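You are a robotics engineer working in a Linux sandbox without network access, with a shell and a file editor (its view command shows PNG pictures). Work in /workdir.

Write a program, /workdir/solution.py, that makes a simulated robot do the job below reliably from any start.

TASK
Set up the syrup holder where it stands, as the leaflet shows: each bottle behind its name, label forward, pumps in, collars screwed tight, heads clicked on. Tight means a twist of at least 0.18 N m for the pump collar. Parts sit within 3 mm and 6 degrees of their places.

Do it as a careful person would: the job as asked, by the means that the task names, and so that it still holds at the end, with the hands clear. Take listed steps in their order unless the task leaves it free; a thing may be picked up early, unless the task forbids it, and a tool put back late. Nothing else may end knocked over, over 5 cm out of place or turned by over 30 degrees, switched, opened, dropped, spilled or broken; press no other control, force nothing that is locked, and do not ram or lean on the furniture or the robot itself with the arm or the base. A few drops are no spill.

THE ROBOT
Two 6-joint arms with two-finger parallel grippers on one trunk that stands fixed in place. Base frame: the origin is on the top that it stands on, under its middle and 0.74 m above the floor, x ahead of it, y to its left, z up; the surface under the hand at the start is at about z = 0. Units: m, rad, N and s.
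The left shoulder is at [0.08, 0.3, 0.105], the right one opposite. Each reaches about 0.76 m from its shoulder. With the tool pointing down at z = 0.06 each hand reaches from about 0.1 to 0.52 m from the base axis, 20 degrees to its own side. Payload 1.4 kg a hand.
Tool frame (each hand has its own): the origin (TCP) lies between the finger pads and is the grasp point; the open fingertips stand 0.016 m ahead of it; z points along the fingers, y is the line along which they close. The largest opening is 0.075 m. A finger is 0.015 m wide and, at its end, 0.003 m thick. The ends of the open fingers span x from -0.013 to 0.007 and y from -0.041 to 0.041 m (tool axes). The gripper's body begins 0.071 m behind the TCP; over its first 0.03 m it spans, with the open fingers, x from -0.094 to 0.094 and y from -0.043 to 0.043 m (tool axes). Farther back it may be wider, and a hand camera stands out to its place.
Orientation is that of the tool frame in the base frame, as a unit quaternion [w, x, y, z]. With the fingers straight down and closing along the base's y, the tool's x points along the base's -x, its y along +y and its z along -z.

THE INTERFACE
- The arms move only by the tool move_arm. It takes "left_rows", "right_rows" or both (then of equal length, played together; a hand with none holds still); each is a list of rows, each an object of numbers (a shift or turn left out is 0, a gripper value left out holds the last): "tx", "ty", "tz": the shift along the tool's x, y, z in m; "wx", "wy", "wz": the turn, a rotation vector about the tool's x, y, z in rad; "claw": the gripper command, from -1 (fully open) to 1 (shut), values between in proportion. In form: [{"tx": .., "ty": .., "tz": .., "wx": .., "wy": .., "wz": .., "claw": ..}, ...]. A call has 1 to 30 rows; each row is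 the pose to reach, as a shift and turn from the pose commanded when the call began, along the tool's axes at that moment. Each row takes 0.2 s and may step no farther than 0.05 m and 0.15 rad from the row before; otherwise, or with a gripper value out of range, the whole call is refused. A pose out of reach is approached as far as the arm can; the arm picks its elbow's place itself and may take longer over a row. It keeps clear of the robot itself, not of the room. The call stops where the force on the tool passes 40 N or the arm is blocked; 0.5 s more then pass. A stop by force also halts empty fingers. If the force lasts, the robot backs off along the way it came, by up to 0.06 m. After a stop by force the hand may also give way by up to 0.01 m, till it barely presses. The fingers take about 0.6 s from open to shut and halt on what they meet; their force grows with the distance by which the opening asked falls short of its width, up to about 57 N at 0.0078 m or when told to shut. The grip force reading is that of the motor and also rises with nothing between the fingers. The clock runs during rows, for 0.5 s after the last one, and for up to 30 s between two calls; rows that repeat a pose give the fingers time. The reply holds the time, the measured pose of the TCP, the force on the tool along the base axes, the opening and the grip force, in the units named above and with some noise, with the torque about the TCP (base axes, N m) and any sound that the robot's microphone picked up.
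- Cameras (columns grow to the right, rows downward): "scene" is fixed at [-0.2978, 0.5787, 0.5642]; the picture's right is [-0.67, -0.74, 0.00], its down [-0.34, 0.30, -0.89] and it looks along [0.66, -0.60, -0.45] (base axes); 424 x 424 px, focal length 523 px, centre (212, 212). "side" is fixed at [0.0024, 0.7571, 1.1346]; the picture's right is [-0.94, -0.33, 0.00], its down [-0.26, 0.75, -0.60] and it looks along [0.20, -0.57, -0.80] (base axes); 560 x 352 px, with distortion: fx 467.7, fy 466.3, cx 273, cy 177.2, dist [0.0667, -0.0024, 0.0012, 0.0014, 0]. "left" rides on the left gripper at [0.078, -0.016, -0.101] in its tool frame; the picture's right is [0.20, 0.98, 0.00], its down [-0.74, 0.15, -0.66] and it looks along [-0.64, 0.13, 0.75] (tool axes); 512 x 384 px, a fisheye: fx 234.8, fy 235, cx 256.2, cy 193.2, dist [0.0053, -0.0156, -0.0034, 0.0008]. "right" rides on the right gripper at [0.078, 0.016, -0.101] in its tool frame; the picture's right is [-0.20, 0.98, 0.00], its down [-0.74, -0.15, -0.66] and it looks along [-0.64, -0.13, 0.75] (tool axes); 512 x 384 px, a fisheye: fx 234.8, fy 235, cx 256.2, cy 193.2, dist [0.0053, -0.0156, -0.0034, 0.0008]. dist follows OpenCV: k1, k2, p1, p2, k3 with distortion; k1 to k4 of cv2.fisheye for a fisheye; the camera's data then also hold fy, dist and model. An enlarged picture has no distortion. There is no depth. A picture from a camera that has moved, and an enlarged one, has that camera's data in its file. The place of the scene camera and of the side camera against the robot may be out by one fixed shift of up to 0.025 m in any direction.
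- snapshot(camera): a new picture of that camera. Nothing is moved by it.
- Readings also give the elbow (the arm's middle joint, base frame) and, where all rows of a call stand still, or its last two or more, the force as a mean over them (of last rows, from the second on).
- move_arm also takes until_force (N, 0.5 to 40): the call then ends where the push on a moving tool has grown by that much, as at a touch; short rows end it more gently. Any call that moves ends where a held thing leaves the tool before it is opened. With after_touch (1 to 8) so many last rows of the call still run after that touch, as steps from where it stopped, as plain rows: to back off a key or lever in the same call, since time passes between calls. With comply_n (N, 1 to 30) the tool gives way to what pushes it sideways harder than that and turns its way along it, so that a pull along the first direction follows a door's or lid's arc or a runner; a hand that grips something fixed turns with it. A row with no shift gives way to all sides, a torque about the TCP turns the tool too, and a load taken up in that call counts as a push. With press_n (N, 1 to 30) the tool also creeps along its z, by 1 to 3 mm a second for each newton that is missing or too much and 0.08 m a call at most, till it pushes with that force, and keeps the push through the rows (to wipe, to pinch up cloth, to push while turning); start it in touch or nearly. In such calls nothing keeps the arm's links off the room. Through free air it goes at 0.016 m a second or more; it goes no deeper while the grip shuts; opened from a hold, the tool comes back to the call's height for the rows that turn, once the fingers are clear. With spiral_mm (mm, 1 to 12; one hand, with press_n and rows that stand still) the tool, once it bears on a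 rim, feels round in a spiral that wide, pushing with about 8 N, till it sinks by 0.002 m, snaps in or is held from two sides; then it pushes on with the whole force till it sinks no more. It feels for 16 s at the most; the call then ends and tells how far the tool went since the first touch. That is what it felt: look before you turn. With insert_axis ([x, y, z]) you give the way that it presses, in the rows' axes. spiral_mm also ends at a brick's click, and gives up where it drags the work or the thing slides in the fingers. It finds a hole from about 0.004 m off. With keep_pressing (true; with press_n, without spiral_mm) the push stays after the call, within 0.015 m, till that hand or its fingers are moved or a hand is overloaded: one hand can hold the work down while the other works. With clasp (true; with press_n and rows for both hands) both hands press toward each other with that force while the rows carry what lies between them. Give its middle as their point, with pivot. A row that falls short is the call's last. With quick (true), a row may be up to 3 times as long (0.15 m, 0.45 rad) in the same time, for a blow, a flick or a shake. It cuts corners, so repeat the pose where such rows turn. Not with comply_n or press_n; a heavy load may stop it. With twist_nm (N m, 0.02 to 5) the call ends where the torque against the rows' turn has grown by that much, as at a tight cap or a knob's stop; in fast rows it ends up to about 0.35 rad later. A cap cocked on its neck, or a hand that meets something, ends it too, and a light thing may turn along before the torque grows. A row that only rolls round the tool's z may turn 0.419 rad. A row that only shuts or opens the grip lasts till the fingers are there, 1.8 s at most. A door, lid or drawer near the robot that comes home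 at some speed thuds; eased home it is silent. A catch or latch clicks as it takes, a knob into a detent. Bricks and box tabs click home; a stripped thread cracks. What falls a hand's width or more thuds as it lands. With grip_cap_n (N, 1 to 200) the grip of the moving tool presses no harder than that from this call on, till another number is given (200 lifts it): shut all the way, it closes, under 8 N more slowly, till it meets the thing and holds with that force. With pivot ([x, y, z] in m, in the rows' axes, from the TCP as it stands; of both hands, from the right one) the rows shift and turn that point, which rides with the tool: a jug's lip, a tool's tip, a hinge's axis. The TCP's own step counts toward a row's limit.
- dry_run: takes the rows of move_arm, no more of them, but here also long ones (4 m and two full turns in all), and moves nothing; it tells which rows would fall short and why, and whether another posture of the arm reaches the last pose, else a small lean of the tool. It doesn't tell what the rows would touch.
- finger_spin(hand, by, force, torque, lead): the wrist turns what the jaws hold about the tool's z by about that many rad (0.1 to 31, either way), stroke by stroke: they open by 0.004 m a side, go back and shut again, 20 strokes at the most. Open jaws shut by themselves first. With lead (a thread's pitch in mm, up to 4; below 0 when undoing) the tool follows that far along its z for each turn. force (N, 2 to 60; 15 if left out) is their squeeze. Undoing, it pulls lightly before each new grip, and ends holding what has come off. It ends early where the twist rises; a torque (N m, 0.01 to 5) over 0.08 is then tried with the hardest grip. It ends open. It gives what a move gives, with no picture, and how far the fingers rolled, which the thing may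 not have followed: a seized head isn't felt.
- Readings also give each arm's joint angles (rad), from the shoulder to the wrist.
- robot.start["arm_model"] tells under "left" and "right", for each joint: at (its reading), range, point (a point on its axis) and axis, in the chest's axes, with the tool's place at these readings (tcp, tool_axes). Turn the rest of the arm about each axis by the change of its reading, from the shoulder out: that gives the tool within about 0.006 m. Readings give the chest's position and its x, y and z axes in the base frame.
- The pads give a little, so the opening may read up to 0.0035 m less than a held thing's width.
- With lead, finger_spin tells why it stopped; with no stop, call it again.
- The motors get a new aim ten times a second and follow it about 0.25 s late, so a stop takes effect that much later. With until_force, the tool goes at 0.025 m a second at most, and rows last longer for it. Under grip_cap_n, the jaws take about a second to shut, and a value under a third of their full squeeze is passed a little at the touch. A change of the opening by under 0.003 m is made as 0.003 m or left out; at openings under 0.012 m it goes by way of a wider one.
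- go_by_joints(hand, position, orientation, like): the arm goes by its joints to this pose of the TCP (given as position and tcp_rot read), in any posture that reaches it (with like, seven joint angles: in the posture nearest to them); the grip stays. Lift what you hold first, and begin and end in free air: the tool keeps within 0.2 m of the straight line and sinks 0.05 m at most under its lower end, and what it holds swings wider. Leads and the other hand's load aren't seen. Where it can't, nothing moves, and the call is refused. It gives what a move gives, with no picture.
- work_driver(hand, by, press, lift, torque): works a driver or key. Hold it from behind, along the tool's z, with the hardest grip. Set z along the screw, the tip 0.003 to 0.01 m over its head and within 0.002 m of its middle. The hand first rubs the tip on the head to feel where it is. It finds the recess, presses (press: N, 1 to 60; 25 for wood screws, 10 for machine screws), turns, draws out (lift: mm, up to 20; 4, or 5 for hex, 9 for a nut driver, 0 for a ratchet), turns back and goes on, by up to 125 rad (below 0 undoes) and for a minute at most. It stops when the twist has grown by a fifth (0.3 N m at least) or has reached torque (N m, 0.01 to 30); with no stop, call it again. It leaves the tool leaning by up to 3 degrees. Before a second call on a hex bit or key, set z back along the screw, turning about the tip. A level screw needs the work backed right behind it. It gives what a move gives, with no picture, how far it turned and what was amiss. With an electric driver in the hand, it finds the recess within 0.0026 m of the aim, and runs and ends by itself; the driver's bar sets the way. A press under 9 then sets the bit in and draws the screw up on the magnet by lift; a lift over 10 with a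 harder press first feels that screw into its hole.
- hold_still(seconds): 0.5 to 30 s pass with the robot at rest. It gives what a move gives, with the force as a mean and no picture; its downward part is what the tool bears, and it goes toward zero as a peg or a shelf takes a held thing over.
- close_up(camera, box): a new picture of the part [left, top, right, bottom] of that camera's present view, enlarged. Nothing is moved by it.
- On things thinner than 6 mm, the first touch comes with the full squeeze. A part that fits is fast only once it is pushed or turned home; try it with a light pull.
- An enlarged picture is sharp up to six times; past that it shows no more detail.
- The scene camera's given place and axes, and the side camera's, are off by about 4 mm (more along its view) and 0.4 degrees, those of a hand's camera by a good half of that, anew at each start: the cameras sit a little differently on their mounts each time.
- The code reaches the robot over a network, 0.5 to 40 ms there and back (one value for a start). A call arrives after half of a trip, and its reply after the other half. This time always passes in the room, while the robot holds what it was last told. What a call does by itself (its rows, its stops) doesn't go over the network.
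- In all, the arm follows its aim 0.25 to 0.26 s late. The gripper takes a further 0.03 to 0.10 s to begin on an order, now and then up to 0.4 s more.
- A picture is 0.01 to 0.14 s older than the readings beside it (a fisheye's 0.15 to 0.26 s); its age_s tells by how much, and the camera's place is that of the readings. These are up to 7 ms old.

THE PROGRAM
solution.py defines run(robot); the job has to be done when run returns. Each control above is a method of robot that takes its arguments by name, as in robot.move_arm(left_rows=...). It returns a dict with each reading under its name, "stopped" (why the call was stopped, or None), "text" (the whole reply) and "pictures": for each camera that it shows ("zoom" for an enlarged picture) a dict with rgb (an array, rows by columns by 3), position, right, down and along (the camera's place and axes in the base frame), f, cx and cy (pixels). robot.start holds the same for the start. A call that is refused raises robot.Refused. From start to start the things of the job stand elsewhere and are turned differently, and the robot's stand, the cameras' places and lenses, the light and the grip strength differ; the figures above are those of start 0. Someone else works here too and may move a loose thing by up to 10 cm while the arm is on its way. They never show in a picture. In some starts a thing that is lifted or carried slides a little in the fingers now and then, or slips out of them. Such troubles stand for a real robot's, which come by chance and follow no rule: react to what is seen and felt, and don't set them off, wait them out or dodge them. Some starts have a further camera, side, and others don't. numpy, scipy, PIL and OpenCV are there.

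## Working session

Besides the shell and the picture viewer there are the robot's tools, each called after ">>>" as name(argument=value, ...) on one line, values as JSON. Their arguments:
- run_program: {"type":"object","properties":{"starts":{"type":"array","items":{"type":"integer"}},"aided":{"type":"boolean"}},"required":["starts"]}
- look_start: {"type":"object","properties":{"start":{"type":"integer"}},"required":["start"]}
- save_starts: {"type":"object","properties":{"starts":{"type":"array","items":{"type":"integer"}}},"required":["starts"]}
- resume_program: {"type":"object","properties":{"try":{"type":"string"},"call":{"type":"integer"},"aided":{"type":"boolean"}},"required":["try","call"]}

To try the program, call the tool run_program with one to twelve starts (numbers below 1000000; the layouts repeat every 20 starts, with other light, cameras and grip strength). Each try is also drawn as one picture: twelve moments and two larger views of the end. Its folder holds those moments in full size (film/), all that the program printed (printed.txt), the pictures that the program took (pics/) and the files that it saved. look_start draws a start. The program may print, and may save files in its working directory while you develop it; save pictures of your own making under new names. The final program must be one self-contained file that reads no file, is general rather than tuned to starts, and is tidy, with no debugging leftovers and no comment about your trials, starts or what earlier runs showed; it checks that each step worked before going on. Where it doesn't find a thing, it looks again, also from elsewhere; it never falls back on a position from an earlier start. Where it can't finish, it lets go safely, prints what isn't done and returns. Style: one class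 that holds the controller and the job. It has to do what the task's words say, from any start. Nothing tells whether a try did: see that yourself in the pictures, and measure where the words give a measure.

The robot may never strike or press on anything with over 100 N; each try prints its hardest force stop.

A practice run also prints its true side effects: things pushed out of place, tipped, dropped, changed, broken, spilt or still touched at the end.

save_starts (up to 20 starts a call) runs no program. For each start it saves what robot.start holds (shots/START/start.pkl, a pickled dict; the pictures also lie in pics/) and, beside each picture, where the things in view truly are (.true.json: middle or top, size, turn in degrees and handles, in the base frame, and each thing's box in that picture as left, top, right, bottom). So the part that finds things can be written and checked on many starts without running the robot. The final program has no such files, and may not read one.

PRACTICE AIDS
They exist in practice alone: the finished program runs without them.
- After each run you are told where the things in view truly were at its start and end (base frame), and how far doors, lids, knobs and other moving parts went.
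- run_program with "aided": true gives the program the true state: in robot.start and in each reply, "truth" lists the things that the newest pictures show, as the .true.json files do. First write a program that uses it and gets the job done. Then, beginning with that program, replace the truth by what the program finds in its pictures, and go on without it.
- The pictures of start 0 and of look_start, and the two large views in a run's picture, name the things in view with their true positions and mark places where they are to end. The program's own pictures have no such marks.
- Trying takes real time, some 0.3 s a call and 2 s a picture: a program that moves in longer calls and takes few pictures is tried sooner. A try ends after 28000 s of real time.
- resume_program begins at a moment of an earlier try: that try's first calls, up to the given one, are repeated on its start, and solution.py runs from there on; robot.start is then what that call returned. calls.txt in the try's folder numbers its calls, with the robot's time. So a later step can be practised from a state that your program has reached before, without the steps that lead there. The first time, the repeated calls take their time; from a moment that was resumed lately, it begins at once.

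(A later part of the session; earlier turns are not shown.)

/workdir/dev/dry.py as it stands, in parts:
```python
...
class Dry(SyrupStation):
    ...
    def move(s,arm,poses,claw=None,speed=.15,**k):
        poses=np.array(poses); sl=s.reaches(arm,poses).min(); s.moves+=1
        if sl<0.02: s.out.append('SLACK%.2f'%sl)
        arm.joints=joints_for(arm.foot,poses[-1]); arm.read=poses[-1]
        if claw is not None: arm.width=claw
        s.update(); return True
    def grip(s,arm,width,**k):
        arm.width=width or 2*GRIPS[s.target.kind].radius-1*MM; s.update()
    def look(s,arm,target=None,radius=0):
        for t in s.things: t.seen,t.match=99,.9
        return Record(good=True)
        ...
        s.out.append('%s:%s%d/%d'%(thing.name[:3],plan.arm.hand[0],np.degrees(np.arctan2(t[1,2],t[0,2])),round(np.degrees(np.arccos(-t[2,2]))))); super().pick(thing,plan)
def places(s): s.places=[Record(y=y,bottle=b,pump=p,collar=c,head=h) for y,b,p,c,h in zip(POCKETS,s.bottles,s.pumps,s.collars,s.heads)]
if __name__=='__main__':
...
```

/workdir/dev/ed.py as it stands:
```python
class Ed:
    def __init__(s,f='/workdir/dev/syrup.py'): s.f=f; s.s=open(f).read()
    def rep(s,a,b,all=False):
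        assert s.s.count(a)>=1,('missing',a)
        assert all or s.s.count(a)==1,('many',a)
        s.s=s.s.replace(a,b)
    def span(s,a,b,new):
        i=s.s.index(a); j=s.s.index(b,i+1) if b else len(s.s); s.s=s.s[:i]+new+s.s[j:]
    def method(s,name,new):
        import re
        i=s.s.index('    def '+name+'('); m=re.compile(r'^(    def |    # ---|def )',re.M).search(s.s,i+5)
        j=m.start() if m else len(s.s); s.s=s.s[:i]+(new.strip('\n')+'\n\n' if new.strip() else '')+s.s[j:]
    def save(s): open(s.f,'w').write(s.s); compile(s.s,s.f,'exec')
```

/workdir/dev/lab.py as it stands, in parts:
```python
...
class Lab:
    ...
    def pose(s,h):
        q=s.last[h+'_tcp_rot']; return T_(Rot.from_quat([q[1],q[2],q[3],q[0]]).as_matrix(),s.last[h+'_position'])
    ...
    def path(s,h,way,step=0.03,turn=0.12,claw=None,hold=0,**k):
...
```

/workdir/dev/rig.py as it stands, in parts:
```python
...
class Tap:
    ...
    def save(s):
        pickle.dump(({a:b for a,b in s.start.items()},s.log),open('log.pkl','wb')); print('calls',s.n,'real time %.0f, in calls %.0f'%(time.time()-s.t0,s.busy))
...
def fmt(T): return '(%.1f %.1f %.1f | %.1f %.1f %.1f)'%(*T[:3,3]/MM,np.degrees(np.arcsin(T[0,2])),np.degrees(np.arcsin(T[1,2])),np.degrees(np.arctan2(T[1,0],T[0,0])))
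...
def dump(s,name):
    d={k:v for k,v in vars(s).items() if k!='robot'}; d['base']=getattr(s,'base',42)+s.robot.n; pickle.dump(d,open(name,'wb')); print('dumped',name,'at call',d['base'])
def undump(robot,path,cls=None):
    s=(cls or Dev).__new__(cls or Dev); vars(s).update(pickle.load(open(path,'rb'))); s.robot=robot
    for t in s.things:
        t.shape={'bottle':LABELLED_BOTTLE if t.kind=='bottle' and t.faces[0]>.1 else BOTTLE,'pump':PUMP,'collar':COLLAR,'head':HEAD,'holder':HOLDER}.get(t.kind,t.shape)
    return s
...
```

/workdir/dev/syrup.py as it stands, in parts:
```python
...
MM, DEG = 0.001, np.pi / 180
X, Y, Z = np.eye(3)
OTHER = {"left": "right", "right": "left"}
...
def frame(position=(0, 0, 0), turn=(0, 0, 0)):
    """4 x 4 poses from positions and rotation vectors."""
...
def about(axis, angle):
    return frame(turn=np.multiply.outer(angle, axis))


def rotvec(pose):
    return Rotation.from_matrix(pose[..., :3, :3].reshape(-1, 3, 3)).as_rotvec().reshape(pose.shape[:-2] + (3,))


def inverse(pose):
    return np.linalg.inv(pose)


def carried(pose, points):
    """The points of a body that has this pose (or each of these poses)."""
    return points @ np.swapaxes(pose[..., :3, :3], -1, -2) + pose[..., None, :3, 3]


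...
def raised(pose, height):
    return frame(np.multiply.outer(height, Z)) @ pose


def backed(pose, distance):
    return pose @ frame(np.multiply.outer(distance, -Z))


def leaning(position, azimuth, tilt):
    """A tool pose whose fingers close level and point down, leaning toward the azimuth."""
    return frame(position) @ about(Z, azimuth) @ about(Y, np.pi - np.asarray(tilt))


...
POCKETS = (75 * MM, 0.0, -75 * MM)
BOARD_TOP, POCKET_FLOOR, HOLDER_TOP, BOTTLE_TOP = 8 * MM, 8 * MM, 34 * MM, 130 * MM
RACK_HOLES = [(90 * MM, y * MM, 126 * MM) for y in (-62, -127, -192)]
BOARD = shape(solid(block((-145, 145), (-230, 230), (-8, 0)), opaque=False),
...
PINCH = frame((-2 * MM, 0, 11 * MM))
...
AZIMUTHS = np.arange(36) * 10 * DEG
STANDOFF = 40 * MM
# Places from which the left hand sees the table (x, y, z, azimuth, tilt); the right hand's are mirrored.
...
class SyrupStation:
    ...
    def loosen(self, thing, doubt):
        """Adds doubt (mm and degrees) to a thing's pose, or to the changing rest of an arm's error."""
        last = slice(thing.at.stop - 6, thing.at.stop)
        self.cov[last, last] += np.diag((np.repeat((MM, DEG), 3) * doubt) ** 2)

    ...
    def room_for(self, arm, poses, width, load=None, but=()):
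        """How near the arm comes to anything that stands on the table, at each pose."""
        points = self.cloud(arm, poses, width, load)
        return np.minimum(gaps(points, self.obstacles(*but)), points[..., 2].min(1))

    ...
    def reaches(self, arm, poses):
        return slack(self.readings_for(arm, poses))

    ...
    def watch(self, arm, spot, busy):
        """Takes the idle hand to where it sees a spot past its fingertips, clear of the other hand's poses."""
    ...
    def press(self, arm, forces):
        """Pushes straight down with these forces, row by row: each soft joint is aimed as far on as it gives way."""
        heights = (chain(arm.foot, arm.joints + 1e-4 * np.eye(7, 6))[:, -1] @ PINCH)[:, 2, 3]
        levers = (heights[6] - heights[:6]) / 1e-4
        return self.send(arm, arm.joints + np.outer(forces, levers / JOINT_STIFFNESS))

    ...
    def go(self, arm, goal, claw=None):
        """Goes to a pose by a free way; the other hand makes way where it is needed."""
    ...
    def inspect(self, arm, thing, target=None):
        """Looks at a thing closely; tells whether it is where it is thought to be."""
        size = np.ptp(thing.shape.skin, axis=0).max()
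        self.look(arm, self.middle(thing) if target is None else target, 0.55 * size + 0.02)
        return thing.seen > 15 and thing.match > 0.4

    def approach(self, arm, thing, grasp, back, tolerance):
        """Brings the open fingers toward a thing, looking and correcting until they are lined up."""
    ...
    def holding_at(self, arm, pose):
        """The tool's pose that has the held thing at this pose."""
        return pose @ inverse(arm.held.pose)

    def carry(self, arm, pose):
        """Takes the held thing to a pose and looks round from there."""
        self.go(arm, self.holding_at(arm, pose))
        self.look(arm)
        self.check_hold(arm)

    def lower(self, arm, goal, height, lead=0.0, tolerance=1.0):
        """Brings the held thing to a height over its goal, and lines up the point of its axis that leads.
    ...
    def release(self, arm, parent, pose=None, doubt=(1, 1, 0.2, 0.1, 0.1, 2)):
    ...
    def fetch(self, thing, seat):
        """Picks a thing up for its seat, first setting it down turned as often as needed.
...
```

```bash
cd /workdir; grep -v "^\.\." runs/020_start35/printed.txt | cut -c1-175
```

```text
 bot 265 -1 81 y-90 t0 p p 265 -2 106 y-50 t0 col 264 -3 155 y122 t1 hol 265 0 25 y-90 t0 T0.00 F [ 0. -2.  2.] h12.5
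grip bot 265 0 81 y-93 t0 p p 265 -1 106 y-52 t0 col 265 -1 144 y162 t0 hol 265 0 25 y-90 t0 T0.00 F [-0.  1.  0.] h1.0
-28.8 bot 265 0 81 y-93 t0 p p 265 0 106 y-52 t0 col 265 0 144 y152 t0 hol 265 0 25 y-90 t0 T0.05 F [-1.  1.  0.] h1.1
-39.4 bot 265 0 81 y-93 t0 p p 265 0 106 y-52 t0 col 265 0 143 y142 t0 hol 265 0 25 y-90 t0 T0.06 F [ 2. -2.  2.] h1.1
-50.2 bot 265 0 81 y-93 t0 p p 265 0 106 y-52 t0 col 265 0 143 y132 t0 hol 265 0 25 y-90 t0 T0.04 F [ 0. -1.  1.] h1.1
-52.9 bot 265 0 81 y-93 t0 p p 265 0 106 y-52 t0 col 265 0 143 y129 t0 hol 265 0 25 y-90 t0 T0.08 F [ 1. -2.  1.] h1.0
-55.9 bot 265 0 81 y-93 t0 p p 265 0 106 y-52 t0 col 265 0 143 y127 t0 hol 265 0 25 y-90 t0 T0.04 F [-0. -1.  0.] h1.0
-59.1 bot 265 0 81 y-93 t0 p p 265 0 106 y-52 t0 col 265 0 143 y124 t0 hol 265 0 25 y-90 t0 T0.11 F [ 3. -5.  4.] h1.0
-61.6 bot 265 0 81 y-93 t0 p p 265 0 106 y-52 t0 col 265 0 143 y121 t0 hol 265 0 25 y-90 t0 T0.12 F [ 1. -1.  1.] h1.0
-64.1 bot 265 0 81 y-93 t0 p p 265 0 106 y-52 t0 col 265 0 143 y119 t0 hol 265 0 25 y-90 t0 T0.13 F [-1.  1.  0.] h0.9
-66.3 bot 265 0 81 y-93 t0 p p 265 0 106 y-52 t0 col 265 0 143 y116 t0 hol 265 0 25 y-90 t0 T0.22 F [-2.  1. -0.] h0.9
-68.8 bot 265 0 81 y-93 t0 p p 265 0 106 y-53 t0 col 265 0 143 y114 t0 hol 265 0 25 y-90 t0 T0.33 F [-2.  1. -0.] h0.9
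-72.1 bot 265 0 81 y-93 t0 p p 265 0 106 y-53 t0 col 265 0 143 y112 t0 hol 265 0 25 y-90 t0 T0.42 F [-2.  1.  0.] h0.9
-75.3 bot 265 0 81 y-93 t0 p p 265 0 106 y-53 t0 col 265 0 143 y111 t0 hol 265 0 25 y-90 t0 T0.35 F [-2.  1. -0.] h0.9
-78.1 bot 265 0 81 y-93 t0 p p 265 0 106 y-53 t0 col 265 0 143 y111 t0 hol 265 0 25 y-90 t0 T0.24 F [-1. -1. -0.] h0.8
-81.0 bot 265 0 81 y-93 t0 p p 265 0 106 y-53 t0 col 265 0 143 y111 t0 hol 265 0 25 y-90 t0 T0.33 F [-1. -0.  0.] h0.9
-82.1 bot 265 0 81 y-93 t0 p p 265 0 106 y-53 t0 col 265 0 143 y110 t0 hol 265 0 25 y-90 t0 T0.50 F [-4.  0.  0.] h0.9
-85.2 bot 265 0 81 y-93 t0 p p 265 0 106 y-54 t0 col 266 0 143 y108 t0 hol 265 0 25 y-90 t0 T0.62 F [-2.  0. -0.] h0.9
open bot 265 0 81 y-93 t0 p p 265 0 106 y-54 t0 col 265 0 143 y108 t0 hol 265 0 25 y-90 t0 T0.07 F [ 0. -1.  0.] h0.9
   ! 129 move_arm stopped in row 1 (right hand): the force on the tool passed its limit at 40 N (the readings are from after the stop); the commanded pose is now the measured 
   ! 130 move_arm None ['stops so far: 1, the hardest at 40 N']
   ! 132 move_arm None ['stops so far: 1, the hardest at 40 N']
  move 132 r by [ 41.6 170.9 176.7] 92° off [-0.5 -0.4  0.6] [-0.2  0.1  0.9] F [1. 0. 1.] w 26.6
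  look 133 r W ok hol 30:0.17 pum 82:0.24 van 133:0.24 car 103:0.09 col 59:0.24 col 50:0.00 hea 31:1.00 held(259.7 1.6 203.2 | -0.2 -0.0 3.0)
  look 134 r Z BAD pum 82:0.17 van 49:0.14 car 23:0.09 col 59:0.25 col 50:0.00 hea 31:1.00 held(259.7 1.6 203.2 | -0.2 -0.0 3.0)
   ! 135 move_arm None ['stops so far: 1, the hardest at 40 N']
  move 135 r by [  0.5   1.  -10.4] 1° off [-0.2  0.1 -2.1] [-0.3  0.5 -0.1] F [3. 2. 2.] w 26.6
  look 136 r Z BAD pum 41:0.17 van 55:0.15 car 32:0.09 col 49:0.24 col 50:0.02 hea 31:1.00 held(259.9 2.6 190.6 | 0.3 0.1 1.7)
  look 137 l Z BAD pum 56:0.39 car 17:0.12 col 51:0.02 hea 56:0.09 hea 39:0.87 held(259.9 2.6 190.6 | 0.4 0.1 1.7)
hover p h 248 0 204 y-89 t2 T0.02 F [3. 2. 2.] h15.9
   ! 139 move_arm None ['stops so far: 1, the hardest at 40 N']
0.011 p h 249 0 200 y-89 t1 T0.03 F [2. 1. 1.] h12.1
   ! 141 move_arm None ['stops so far: 1, the hardest at 40 N']
0.005 p h 249 0 192 y-89 t2 T-0.01 F [1. 2. 1.] h4.5
   ! 143 move_arm None ['stops so far: 1, the hardest at 40 N']
0 p h 248 0 188 y-89 t2 T-0.04 F [1. 2. 1.] h0.7
   ! 145 move_arm None ['stops so far: 1, the hardest at 40 N']
F4 p h 245 -4 179 y-89 t3 T-0.04 F [ 1. -0.  1.] h-8.9
   ! 147 move_arm None ['stops so far: 1, the hardest at 40 N']
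  back p h 247 -1 185 y-89 t2 T0.02 F [-0. -0. -1.] h-2.1
   ! 149 move_arm None ['stops so far: 1, the hardest at 40 N']
F8 p h 241 -7 169 y-88 t6 T-0.02 F [ 0. -0.  0.] h-19.4
   ! 151 move_arm None ['stops so far: 1, the hardest at 40 N']
  back p h 246 -3 183 y-89 t2 T0.05 F [-0.  0. -2.] h-4.1
   ! 153 move_arm None ['stops so far: 1, the hardest at 40 N']
F12 p h 236 -14 157 y-88 t9 T-0.01 F [-1. -0. -1.] h-32.2
   ! 155 move_arm None ['stops so far: 1, the hardest at 40 N']
  back p h 244 -5 183 y-88 t3 T-0.08 F [3. 7. 4.] h-4.3
   ! 157 move_arm None ['stops so far: 1, the hardest at 40 N']
F16  T-0.03 F [ 0. -0. -1.] h-44.2
   ! 159 move_arm None ['stops so far: 1, the hardest at 40 N']
  back p h 239 -14 178 y-88 t6 T0.02 F [1. 1. 1.] h-10.0
   ! 161 move_arm None ['stops so far: 1, the hardest at 40 N']
F22  T0.00 F [-0. -0.  0.] h-60.9
   ! 163 move_arm None ['stops so far: 1, the hardest at 40 N']
  back  T0.04 F [2. 4. 2.] h-20.5
   ! 165 move_arm None ['stops so far: 1, the hardest at 40 N']
open  T0.02 F [-0.  1.  0.] h-20.1
dumped /workdir/dev/c_35.pkl at call 410
calls 166 real time 359, in calls 321
```

```bash
cd /workdir/dev; python - <<'EOF'
from ed import Ed
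e=Ed()
e.rep("RACK_HOLES = ","COLLAR_SEAT, THREAD_LENGTH, THREAD_TURN, HEAD_SEAT = 118.5 * MM, 7 * MM, 720 * DEG, 158 * MM\nTIGHT = 0.3  # N m; the job asks for 0.18, and the torque reading is rough\nRACK_HOLES = ")
e.s+='''
    def put_collar(self, place):
        collar, neck = place.collar, frame((COLLAR_SEAT + THREAD_LENGTH) * Z)
        arm, seat = self.fetch(collar, lambda: place.bottle.world @ neck)
        for _ in range(4):
            self.carry(arm, raised(seat(), 59 * MM))
            self.lower(arm, seat, 43 * MM, 0, 1.5 * MM)
            if self.lower(arm, seat, 17 * MM, 0, 1 * MM):
                self.move(arm, [self.holding_at(arm, seat())], speed=0.03)
                self.release(arm, place.bottle, neck, (0.7, 0.7, 3, 2, 2, 0))
                return self.inspect(arm, collar)
        raise RuntimeError(f"the collar does not go over the pump of the {place.bottle.name}")

    def sweep(self, collar):
        """The arm and the tool poses, relative to a collar's foot, of the best stroke for screwing it on."""
        strokes, azimuths = [], np.arange(180, -181, -10) * DEG
        for arm, tilt in itertools.product(self.arms.values(), (12, 16, 20, 26)):
            grasps = leaning(10.5 * MM * Z, azimuths, tilt * DEG) @ inverse(PINCH)
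            tools = frame(collar.world[:3, 3]) @ grasps
            room = self.room_for(arm, tools, COLLAR_OPENING, but=(collar, collar.parent))
            free = (self.reaches(arm, tools) > 0.15) & (room > 6 * MM)
            for first in np.nonzero(free & (self.reaches(arm, backed(tools, STANDOFF)) > 0.05))[0]:
                count = np.argmin([*free[first:first + 14], False])
                worth = count - tilt / 8 + 2 * self.reaches(arm, tools[first:first + count]).min()
                strokes.append(Record(worth=worth, arm=arm, grasps=grasps[first:first + count]))
        if not strokes:
            raise RuntimeError("no hand can turn the collar")
        return max(strokes, key=lambda stroke: stroke.worth)

    def screw(self, arm, collar, angle, sink, speed):
        """Turns the gripped collar clockwise and follows it down; tells whether the twist stayed low."""
        centre, shares = frame(collar.world[:3, 3]), np.linspace(0, 1, int(angle / 0.17) + 2)[1:]
        poses = raised(centre @ about(Z, -angle * shares) @ inverse(centre) @ arm.world, -sink * np.sqrt(shares))
        return self.move(arm, poses, speed=speed, twist_nm=TIGHT)

    def tighten(self, place):
        collar = place.collar
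        stroke = self.sweep(collar)
        arm, grasps = stroke.arm, stroke.grasps
        self.go(arm, backed(frame(collar.world[:3, 3]) @ grasps[0], STANDOFF), COLLAR_OPENING)
        self.watch(self.arms[OTHER[arm.hand]], collar.world[:3, 3], frame(collar.world[:3, 3]) @ grasps[::-3])
        self.inspect(arm, collar)
        self.approach(arm, collar, grasps[0], 15 * MM, 4 * MM)
        for _ in range(16):
            self.approach(arm, collar, grasps[0], 0, 2.5 * MM)
            self.grip(arm, 0)
            start, angle = arm.world, (len(grasps) - 1) * 10 * DEG
            quick = np.clip(THREAD_TURN - 30 * DEG - place.turned, 0, angle)
            loose = ((quick < 0.1 or self.screw(arm, collar, quick, 4 * MM, 0.12))
                     and (angle - quick < 0.1 or self.screw(arm, collar, angle - quick, 1 * MM, 0.04)))
            for _ in range(0 if loose else 8):
                self.screw(arm, collar, 3 * DEG, 0, 0.04)
                place.twist = self.reply[arm.hand + "_torque"][2]
                if place.twist > TIGHT:
                    break
            turned = -rotvec(arm.world @ inverse(start))[2]
            place.turned += turned
            self.grip(arm, COLLAR_OPENING)
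            collar.pose[2, 3] = max(COLLAR_SEAT, collar.pose[2, 3] - THREAD_LENGTH * turned / THREAD_TURN)
            self.loosen(collar, (0.3, 0.3, 1, 0.5, 0.5, 0))
            self.loosen(place.bottle, (0.7, 0.7, 0, 0, 0, 2))
            if place.twist > TIGHT:
                break
            self.move(arm, frame(collar.world[:3, 3]) @ grasps[:max(1, round(turned / (10 * DEG)))][::-1])
            self.inspect(arm, collar)
        self.move(arm, [backed(arm.world, STANDOFF)], speed=0.06)
        self.inspect(arm, collar)
'''
e.rep("STANDOFF = 40 * MM","STANDOFF, COLLAR_OPENING = 40 * MM, 49 * MM")
e.save()
e=Ed('/workdir/dev/dry.py')
e.rep("collar=c,head=h)","collar=c,head=h,turned=0,twist=0)")
e.save()
EOF
cd ..; cat > solution.py <<'EOF'
import sys; sys.path.insert(0,'/workdir/dev')
from rig import *
def run(robot):
    r=Tap(robot); s=undump(r,'/workdir/dev/s_35.pkl'); s.keep=True; s.loud=False
    try:
        s.places=[Record(y=y,bottle=b,pump=p,collar=c,head=h,turned=0,twist=0) for y,b,p,c,h in zip(POCKETS,s.bottles,s.pumps,s.collars,s.heads)]
        p=s.places[1]; c=p.head; s.focus=[c,p.pump,p.bottle]
        def tt(): return ' '.join('%s %d %d %d y%d t%d'%(t['name'][-6:-3],*np.round(np.array(t['centre'])/MM),t['yaw'],t['tilt']) for t in r.truth if 'centre' in t and abs(t['centre'][0]-.26)<.025 and abs(t['centre'][1])<.02)
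        def tr(tag='',z=.17):
            h=arm.hand; F=s.reply[h+'_contact_force']
            s.loosen(c,(.3,.2,.3,.3,.5,.3)); s.look(other,carried(p.bottle.world,z*Z[None])[0],.05)
            print(tag,tt(),'F',np.round(F),fmt(inverse(seat())@c.world))
        for f in (s.put_bottle,s.put_pump,s.put_collar,s.tighten): f(p); print(f.__name__,r.n,tt(),p.twist,round(p.turned/DEG),fmt(p.collar.pose))
        arm,seat=s.fetch(c,lambda: frame(p.bottle.world[:3,3]+.158*Z)@frame(turn=rotvec(s.holder.world))); other=s.arms[OTHER[arm.hand]]
        s.loud=True; s.focus=[c,p.pump]
        s.carry(arm,raised(seat(),.03)); s.lower(arm,seat,.018,0,.7*MM); s.loud=False; tr('hover')
        for h in (.011,.005,0):
            s.move(arm,[s.holding_at(arm,raised(seat(),h))],speed=.02); tr(h)
        for F in (4,4,4,4):
            s.press(arm,np.r_[np.linspace(0,F,4)[1:],F]); tr('+F%d'%F)
        s.press(arm,np.linspace(0,-16,6)[1:]); tr('  back')
        s.grip(arm,.044); tr('open'); dump(s,'/workdir/dev/c_35.pkl')
    except Exception: traceback.print_exc(limit=-3); dump(s,'/tmp/fail.pkl')
    finally: r.save()
EOF
```

```text
(no output)
```

>>> resume_program(try="runs/010_start35", call=42, aided=true)

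```text
start 35: the program ran to its end; ended at 373 s after 191 calls; force stops 0; side effects: syrup head0 is still touched; picture: runs/021_start35/film.png
truly, at the start (base frame, m): vanilla syrup bottle middle [0.42, 0.102, 0.073], turned -90.0 degrees; syrup pump middle [0.425, -0.062, 0.094], turned -90.0 degrees; caramel syrup bottle middle [0.42, 0.014, 0.073], turned -90.0 degrees; syrup pump middle [0.425, -0.127, 0.094], turned -90.0 degrees; mint syrup bottle middle [0.434, 0.192, 0.073], turned 83.0 degrees; syrup pump middle [0.425, -0.192, 0.094], turned -90.0 degrees; pump collar middle [0.223, 0.185, 0.017], turned 90.0 degrees; pump head middle [0.22, -0.186, 0.019], turned 0.0 degrees; pump collar middle [0.291, 0.185, 0.017], turned 90.0 degrees; pump head middle [0.282, -0.186, 0.019], turned 0.0 degrees; pump collar middle [0.353, 0.185, 0.017], turned 90.0 degrees; pump head middle [0.344, -0.186, 0.019], turned 0.0 degrees; syrup leaflet middle [0.551, -0.466, 0.133], turned -88.0 degrees; small drying board middle [0.335, 0.0, 0.067], turned -90.0 degrees; syrup holder middle [0.265, 0.0, 0.025], turned -90.0 degrees; yellow bar cloth middle [0.321, 0.699, 0.023], its own corners [[0.331, 0.802, 0.012], [0.331, 0.694, 0.005], [0.335, 0.575, 0.038], [0.234, 0.734, 0.005]], 33% lying open
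truly, at the end (base frame, m): vanilla syrup bottle middle [0.42, 0.102, 0.073], turned -90.0 degrees; syrup pump middle [0.425, -0.062, 0.094], turned -90.0 degrees; caramel syrup bottle middle [0.265, 0.0, 0.081], turned -90.0 degrees; syrup pump middle [0.266, 0.0, 0.106], turned -79.0 degrees; mint syrup bottle middle [0.434, 0.192, 0.073], turned 83.0 degrees; syrup pump middle [0.425, -0.192, 0.094], turned -90.0 degrees; pump collar middle [0.223, 0.185, 0.017], turned 90.0 degrees; pump head middle [0.25, 0.01, 0.191], turned -117.0 degrees; pump collar middle [0.265, 0.0, 0.143], turned 111.0 degrees; pump head middle [0.282, -0.186, 0.019], turned 0.0 degrees; pump collar middle [0.353, 0.185, 0.017], turned 90.0 degrees; pump head middle [0.344, -0.186, 0.019], turned 0.0 degrees; syrup holder middle [0.265, 0.0, 0.025], turned -90.0 degrees; small drying board middle [0.335, 0.0, 0.067], turned -90.0 degrees
 0.31 736 (1.1 0.3 117.7 | 2.8 1.4 -0.2)
  move 164 r by [ 33.3 177.2 176.5] 91° off [ 0.3 -1.3  2.3] [ 0.3 -0.2  0. ] F [-2. -6. -4.] w 26.8
  look 165 r W ok pum 83:0.80 hea 35:1.00 held(257.4 4.4 206.2 | -0.3 -0.5 1.6)
  look 166 r Z ok pum 83:0.70 hea 35:1.00 held(257.9 4.6 205.8 | -0.3 -0.2 1.5)
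  move 167 r by [ -0.2  -0.4 -13.8] 0° off [ 0.6  1.4 -1.1] [-0.3 -0.2  0. ] F [1. 2. 2.] w 26.8
  look 168 r Z ok pum 45:0.91 hea 35:1.00 held(258.3 5.5 190.4 | -0.2 0.2 1.5)
  look 169 l Z ok pum 42:0.86 hea 63:0.73 held(257.2 5.4 190.9 | 0.2 0.3 1.6)
  move 170 r by [ 0.1 -1.1  1.3] 0° off [ 0.6  0.  -0.6] [-0.1  0.3 -0.2] F [-1.  1. -0.] w 26.8
  look 171 r Z ok pum 44:0.98 hea 35:1.00 held(257.4 4.7 191.9 | 0.3 0.1 1.4)
  look 172 l Z ok pum 48:0.94 hea 64:0.75 held(257.1 4.8 191.9 | 0.3 -0.1 1.4)
hover bot 265 0 81 y-93 t0 p p 266 0 106 y-82 t0 p h 250 2 202 y-90 t2 col 265 0 143 y108 t0 hol 265 0 25 y-90 t0 F [-1.  1. -0.] (-0.2 0.1 17.7 | 0.3 -0.1 -0.1)
0.011 bot 265 0 81 y-93 t0 p p 266 0 106 y-82 t0 p h 251 1 198 y-90 t1 col 265 0 143 y108 t0 hol 265 0 25 y-90 t0 F [1. 2. 3.] (1.1 -0.6 13.6 | -0.2 -0.6 -0.2)
0.005 bot 265 0 81 y-93 t0 p p 266 0 106 y-82 t0 p h 251 1 198 y-90 t1 col 265 0 143 y108 t0 hol 265 0 25 y-90 t0 F [-0.  0.  5.] (1.1 -0.4 13.6 | -1.0 -0.8 -0.2)
0 bot 266 1 82 y-92 t1 p p 266 2 106 y-81 t1 p h 252 4 198 y-90 t2 col 266 3 144 y109 t1 hol 265 0 25 y-90 t0 F [-2. -0.  9.] (2.2 0.9 13.9 | -1.9 -2.0 0.0)
+F4 bot 266 1 82 y-92 t1 p p 266 2 106 y-81 t1 p h 252 4 198 y-90 t2 col 266 3 144 y109 t1 hol 265 0 25 y-90 t0 F [-3. -3. 11.] (2.2 1.0 13.9 | -2.1 -2.2 -0.0)
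+F4 bot 266 1 82 y-92 t1 p p 267 2 106 y-81 t1 p h 252 3 198 y-90 t2 col 266 3 144 y109 t1 hol 265 0 25 y-90 t0 F [-2. -4. 14.] (2.4 0.4 13.7 | -2.1 -2.2 0.1)
+F4 bot 266 1 81 y-92 t1 p p 267 2 106 y-81 t1 p h 252 3 198 y-89 t2 col 266 2 144 y110 t1 hol 265 0 25 y-90 t0 F [-2. -2. 19.] (2.3 0.2 13.8 | -2.5 -1.0 -0.6)
+F4 bot 266 1 81 y-92 t1 p p 266 1 106 y-81 t1 p h 251 3 197 y-89 t3 col 266 2 143 y110 t1 hol 265 0 25 y-90 t0 F [-2. -2. 23.] (2.2 -1.0 13.2 | -2.1 -0.9 -2.1)
  back bot 266 2 82 y-91 t1 p p 267 2 107 y-80 t1 p h 253 4 198 y-89 t2 col 267 3 144 y110 t1 hol 265 0 25 y-90 t0 F [-2. -0.  8.] (2.5 0.1 13.6 | -1.4 0.7 -4.8)
open bot 265 0 81 y-90 t0 p p 266 0 106 y-79 t0 p h 250 10 191 y-117 t30 col 265 0 143 y111 t0 hol 265 0 25 y-90 t0 F [-1. -0. -0.] (1.3 -0.9 0.7 | -5.7 1.3 -17.5)
dumped /workdir/dev/c_35.pkl at call 233
calls 191 real time 384, in calls 341
```

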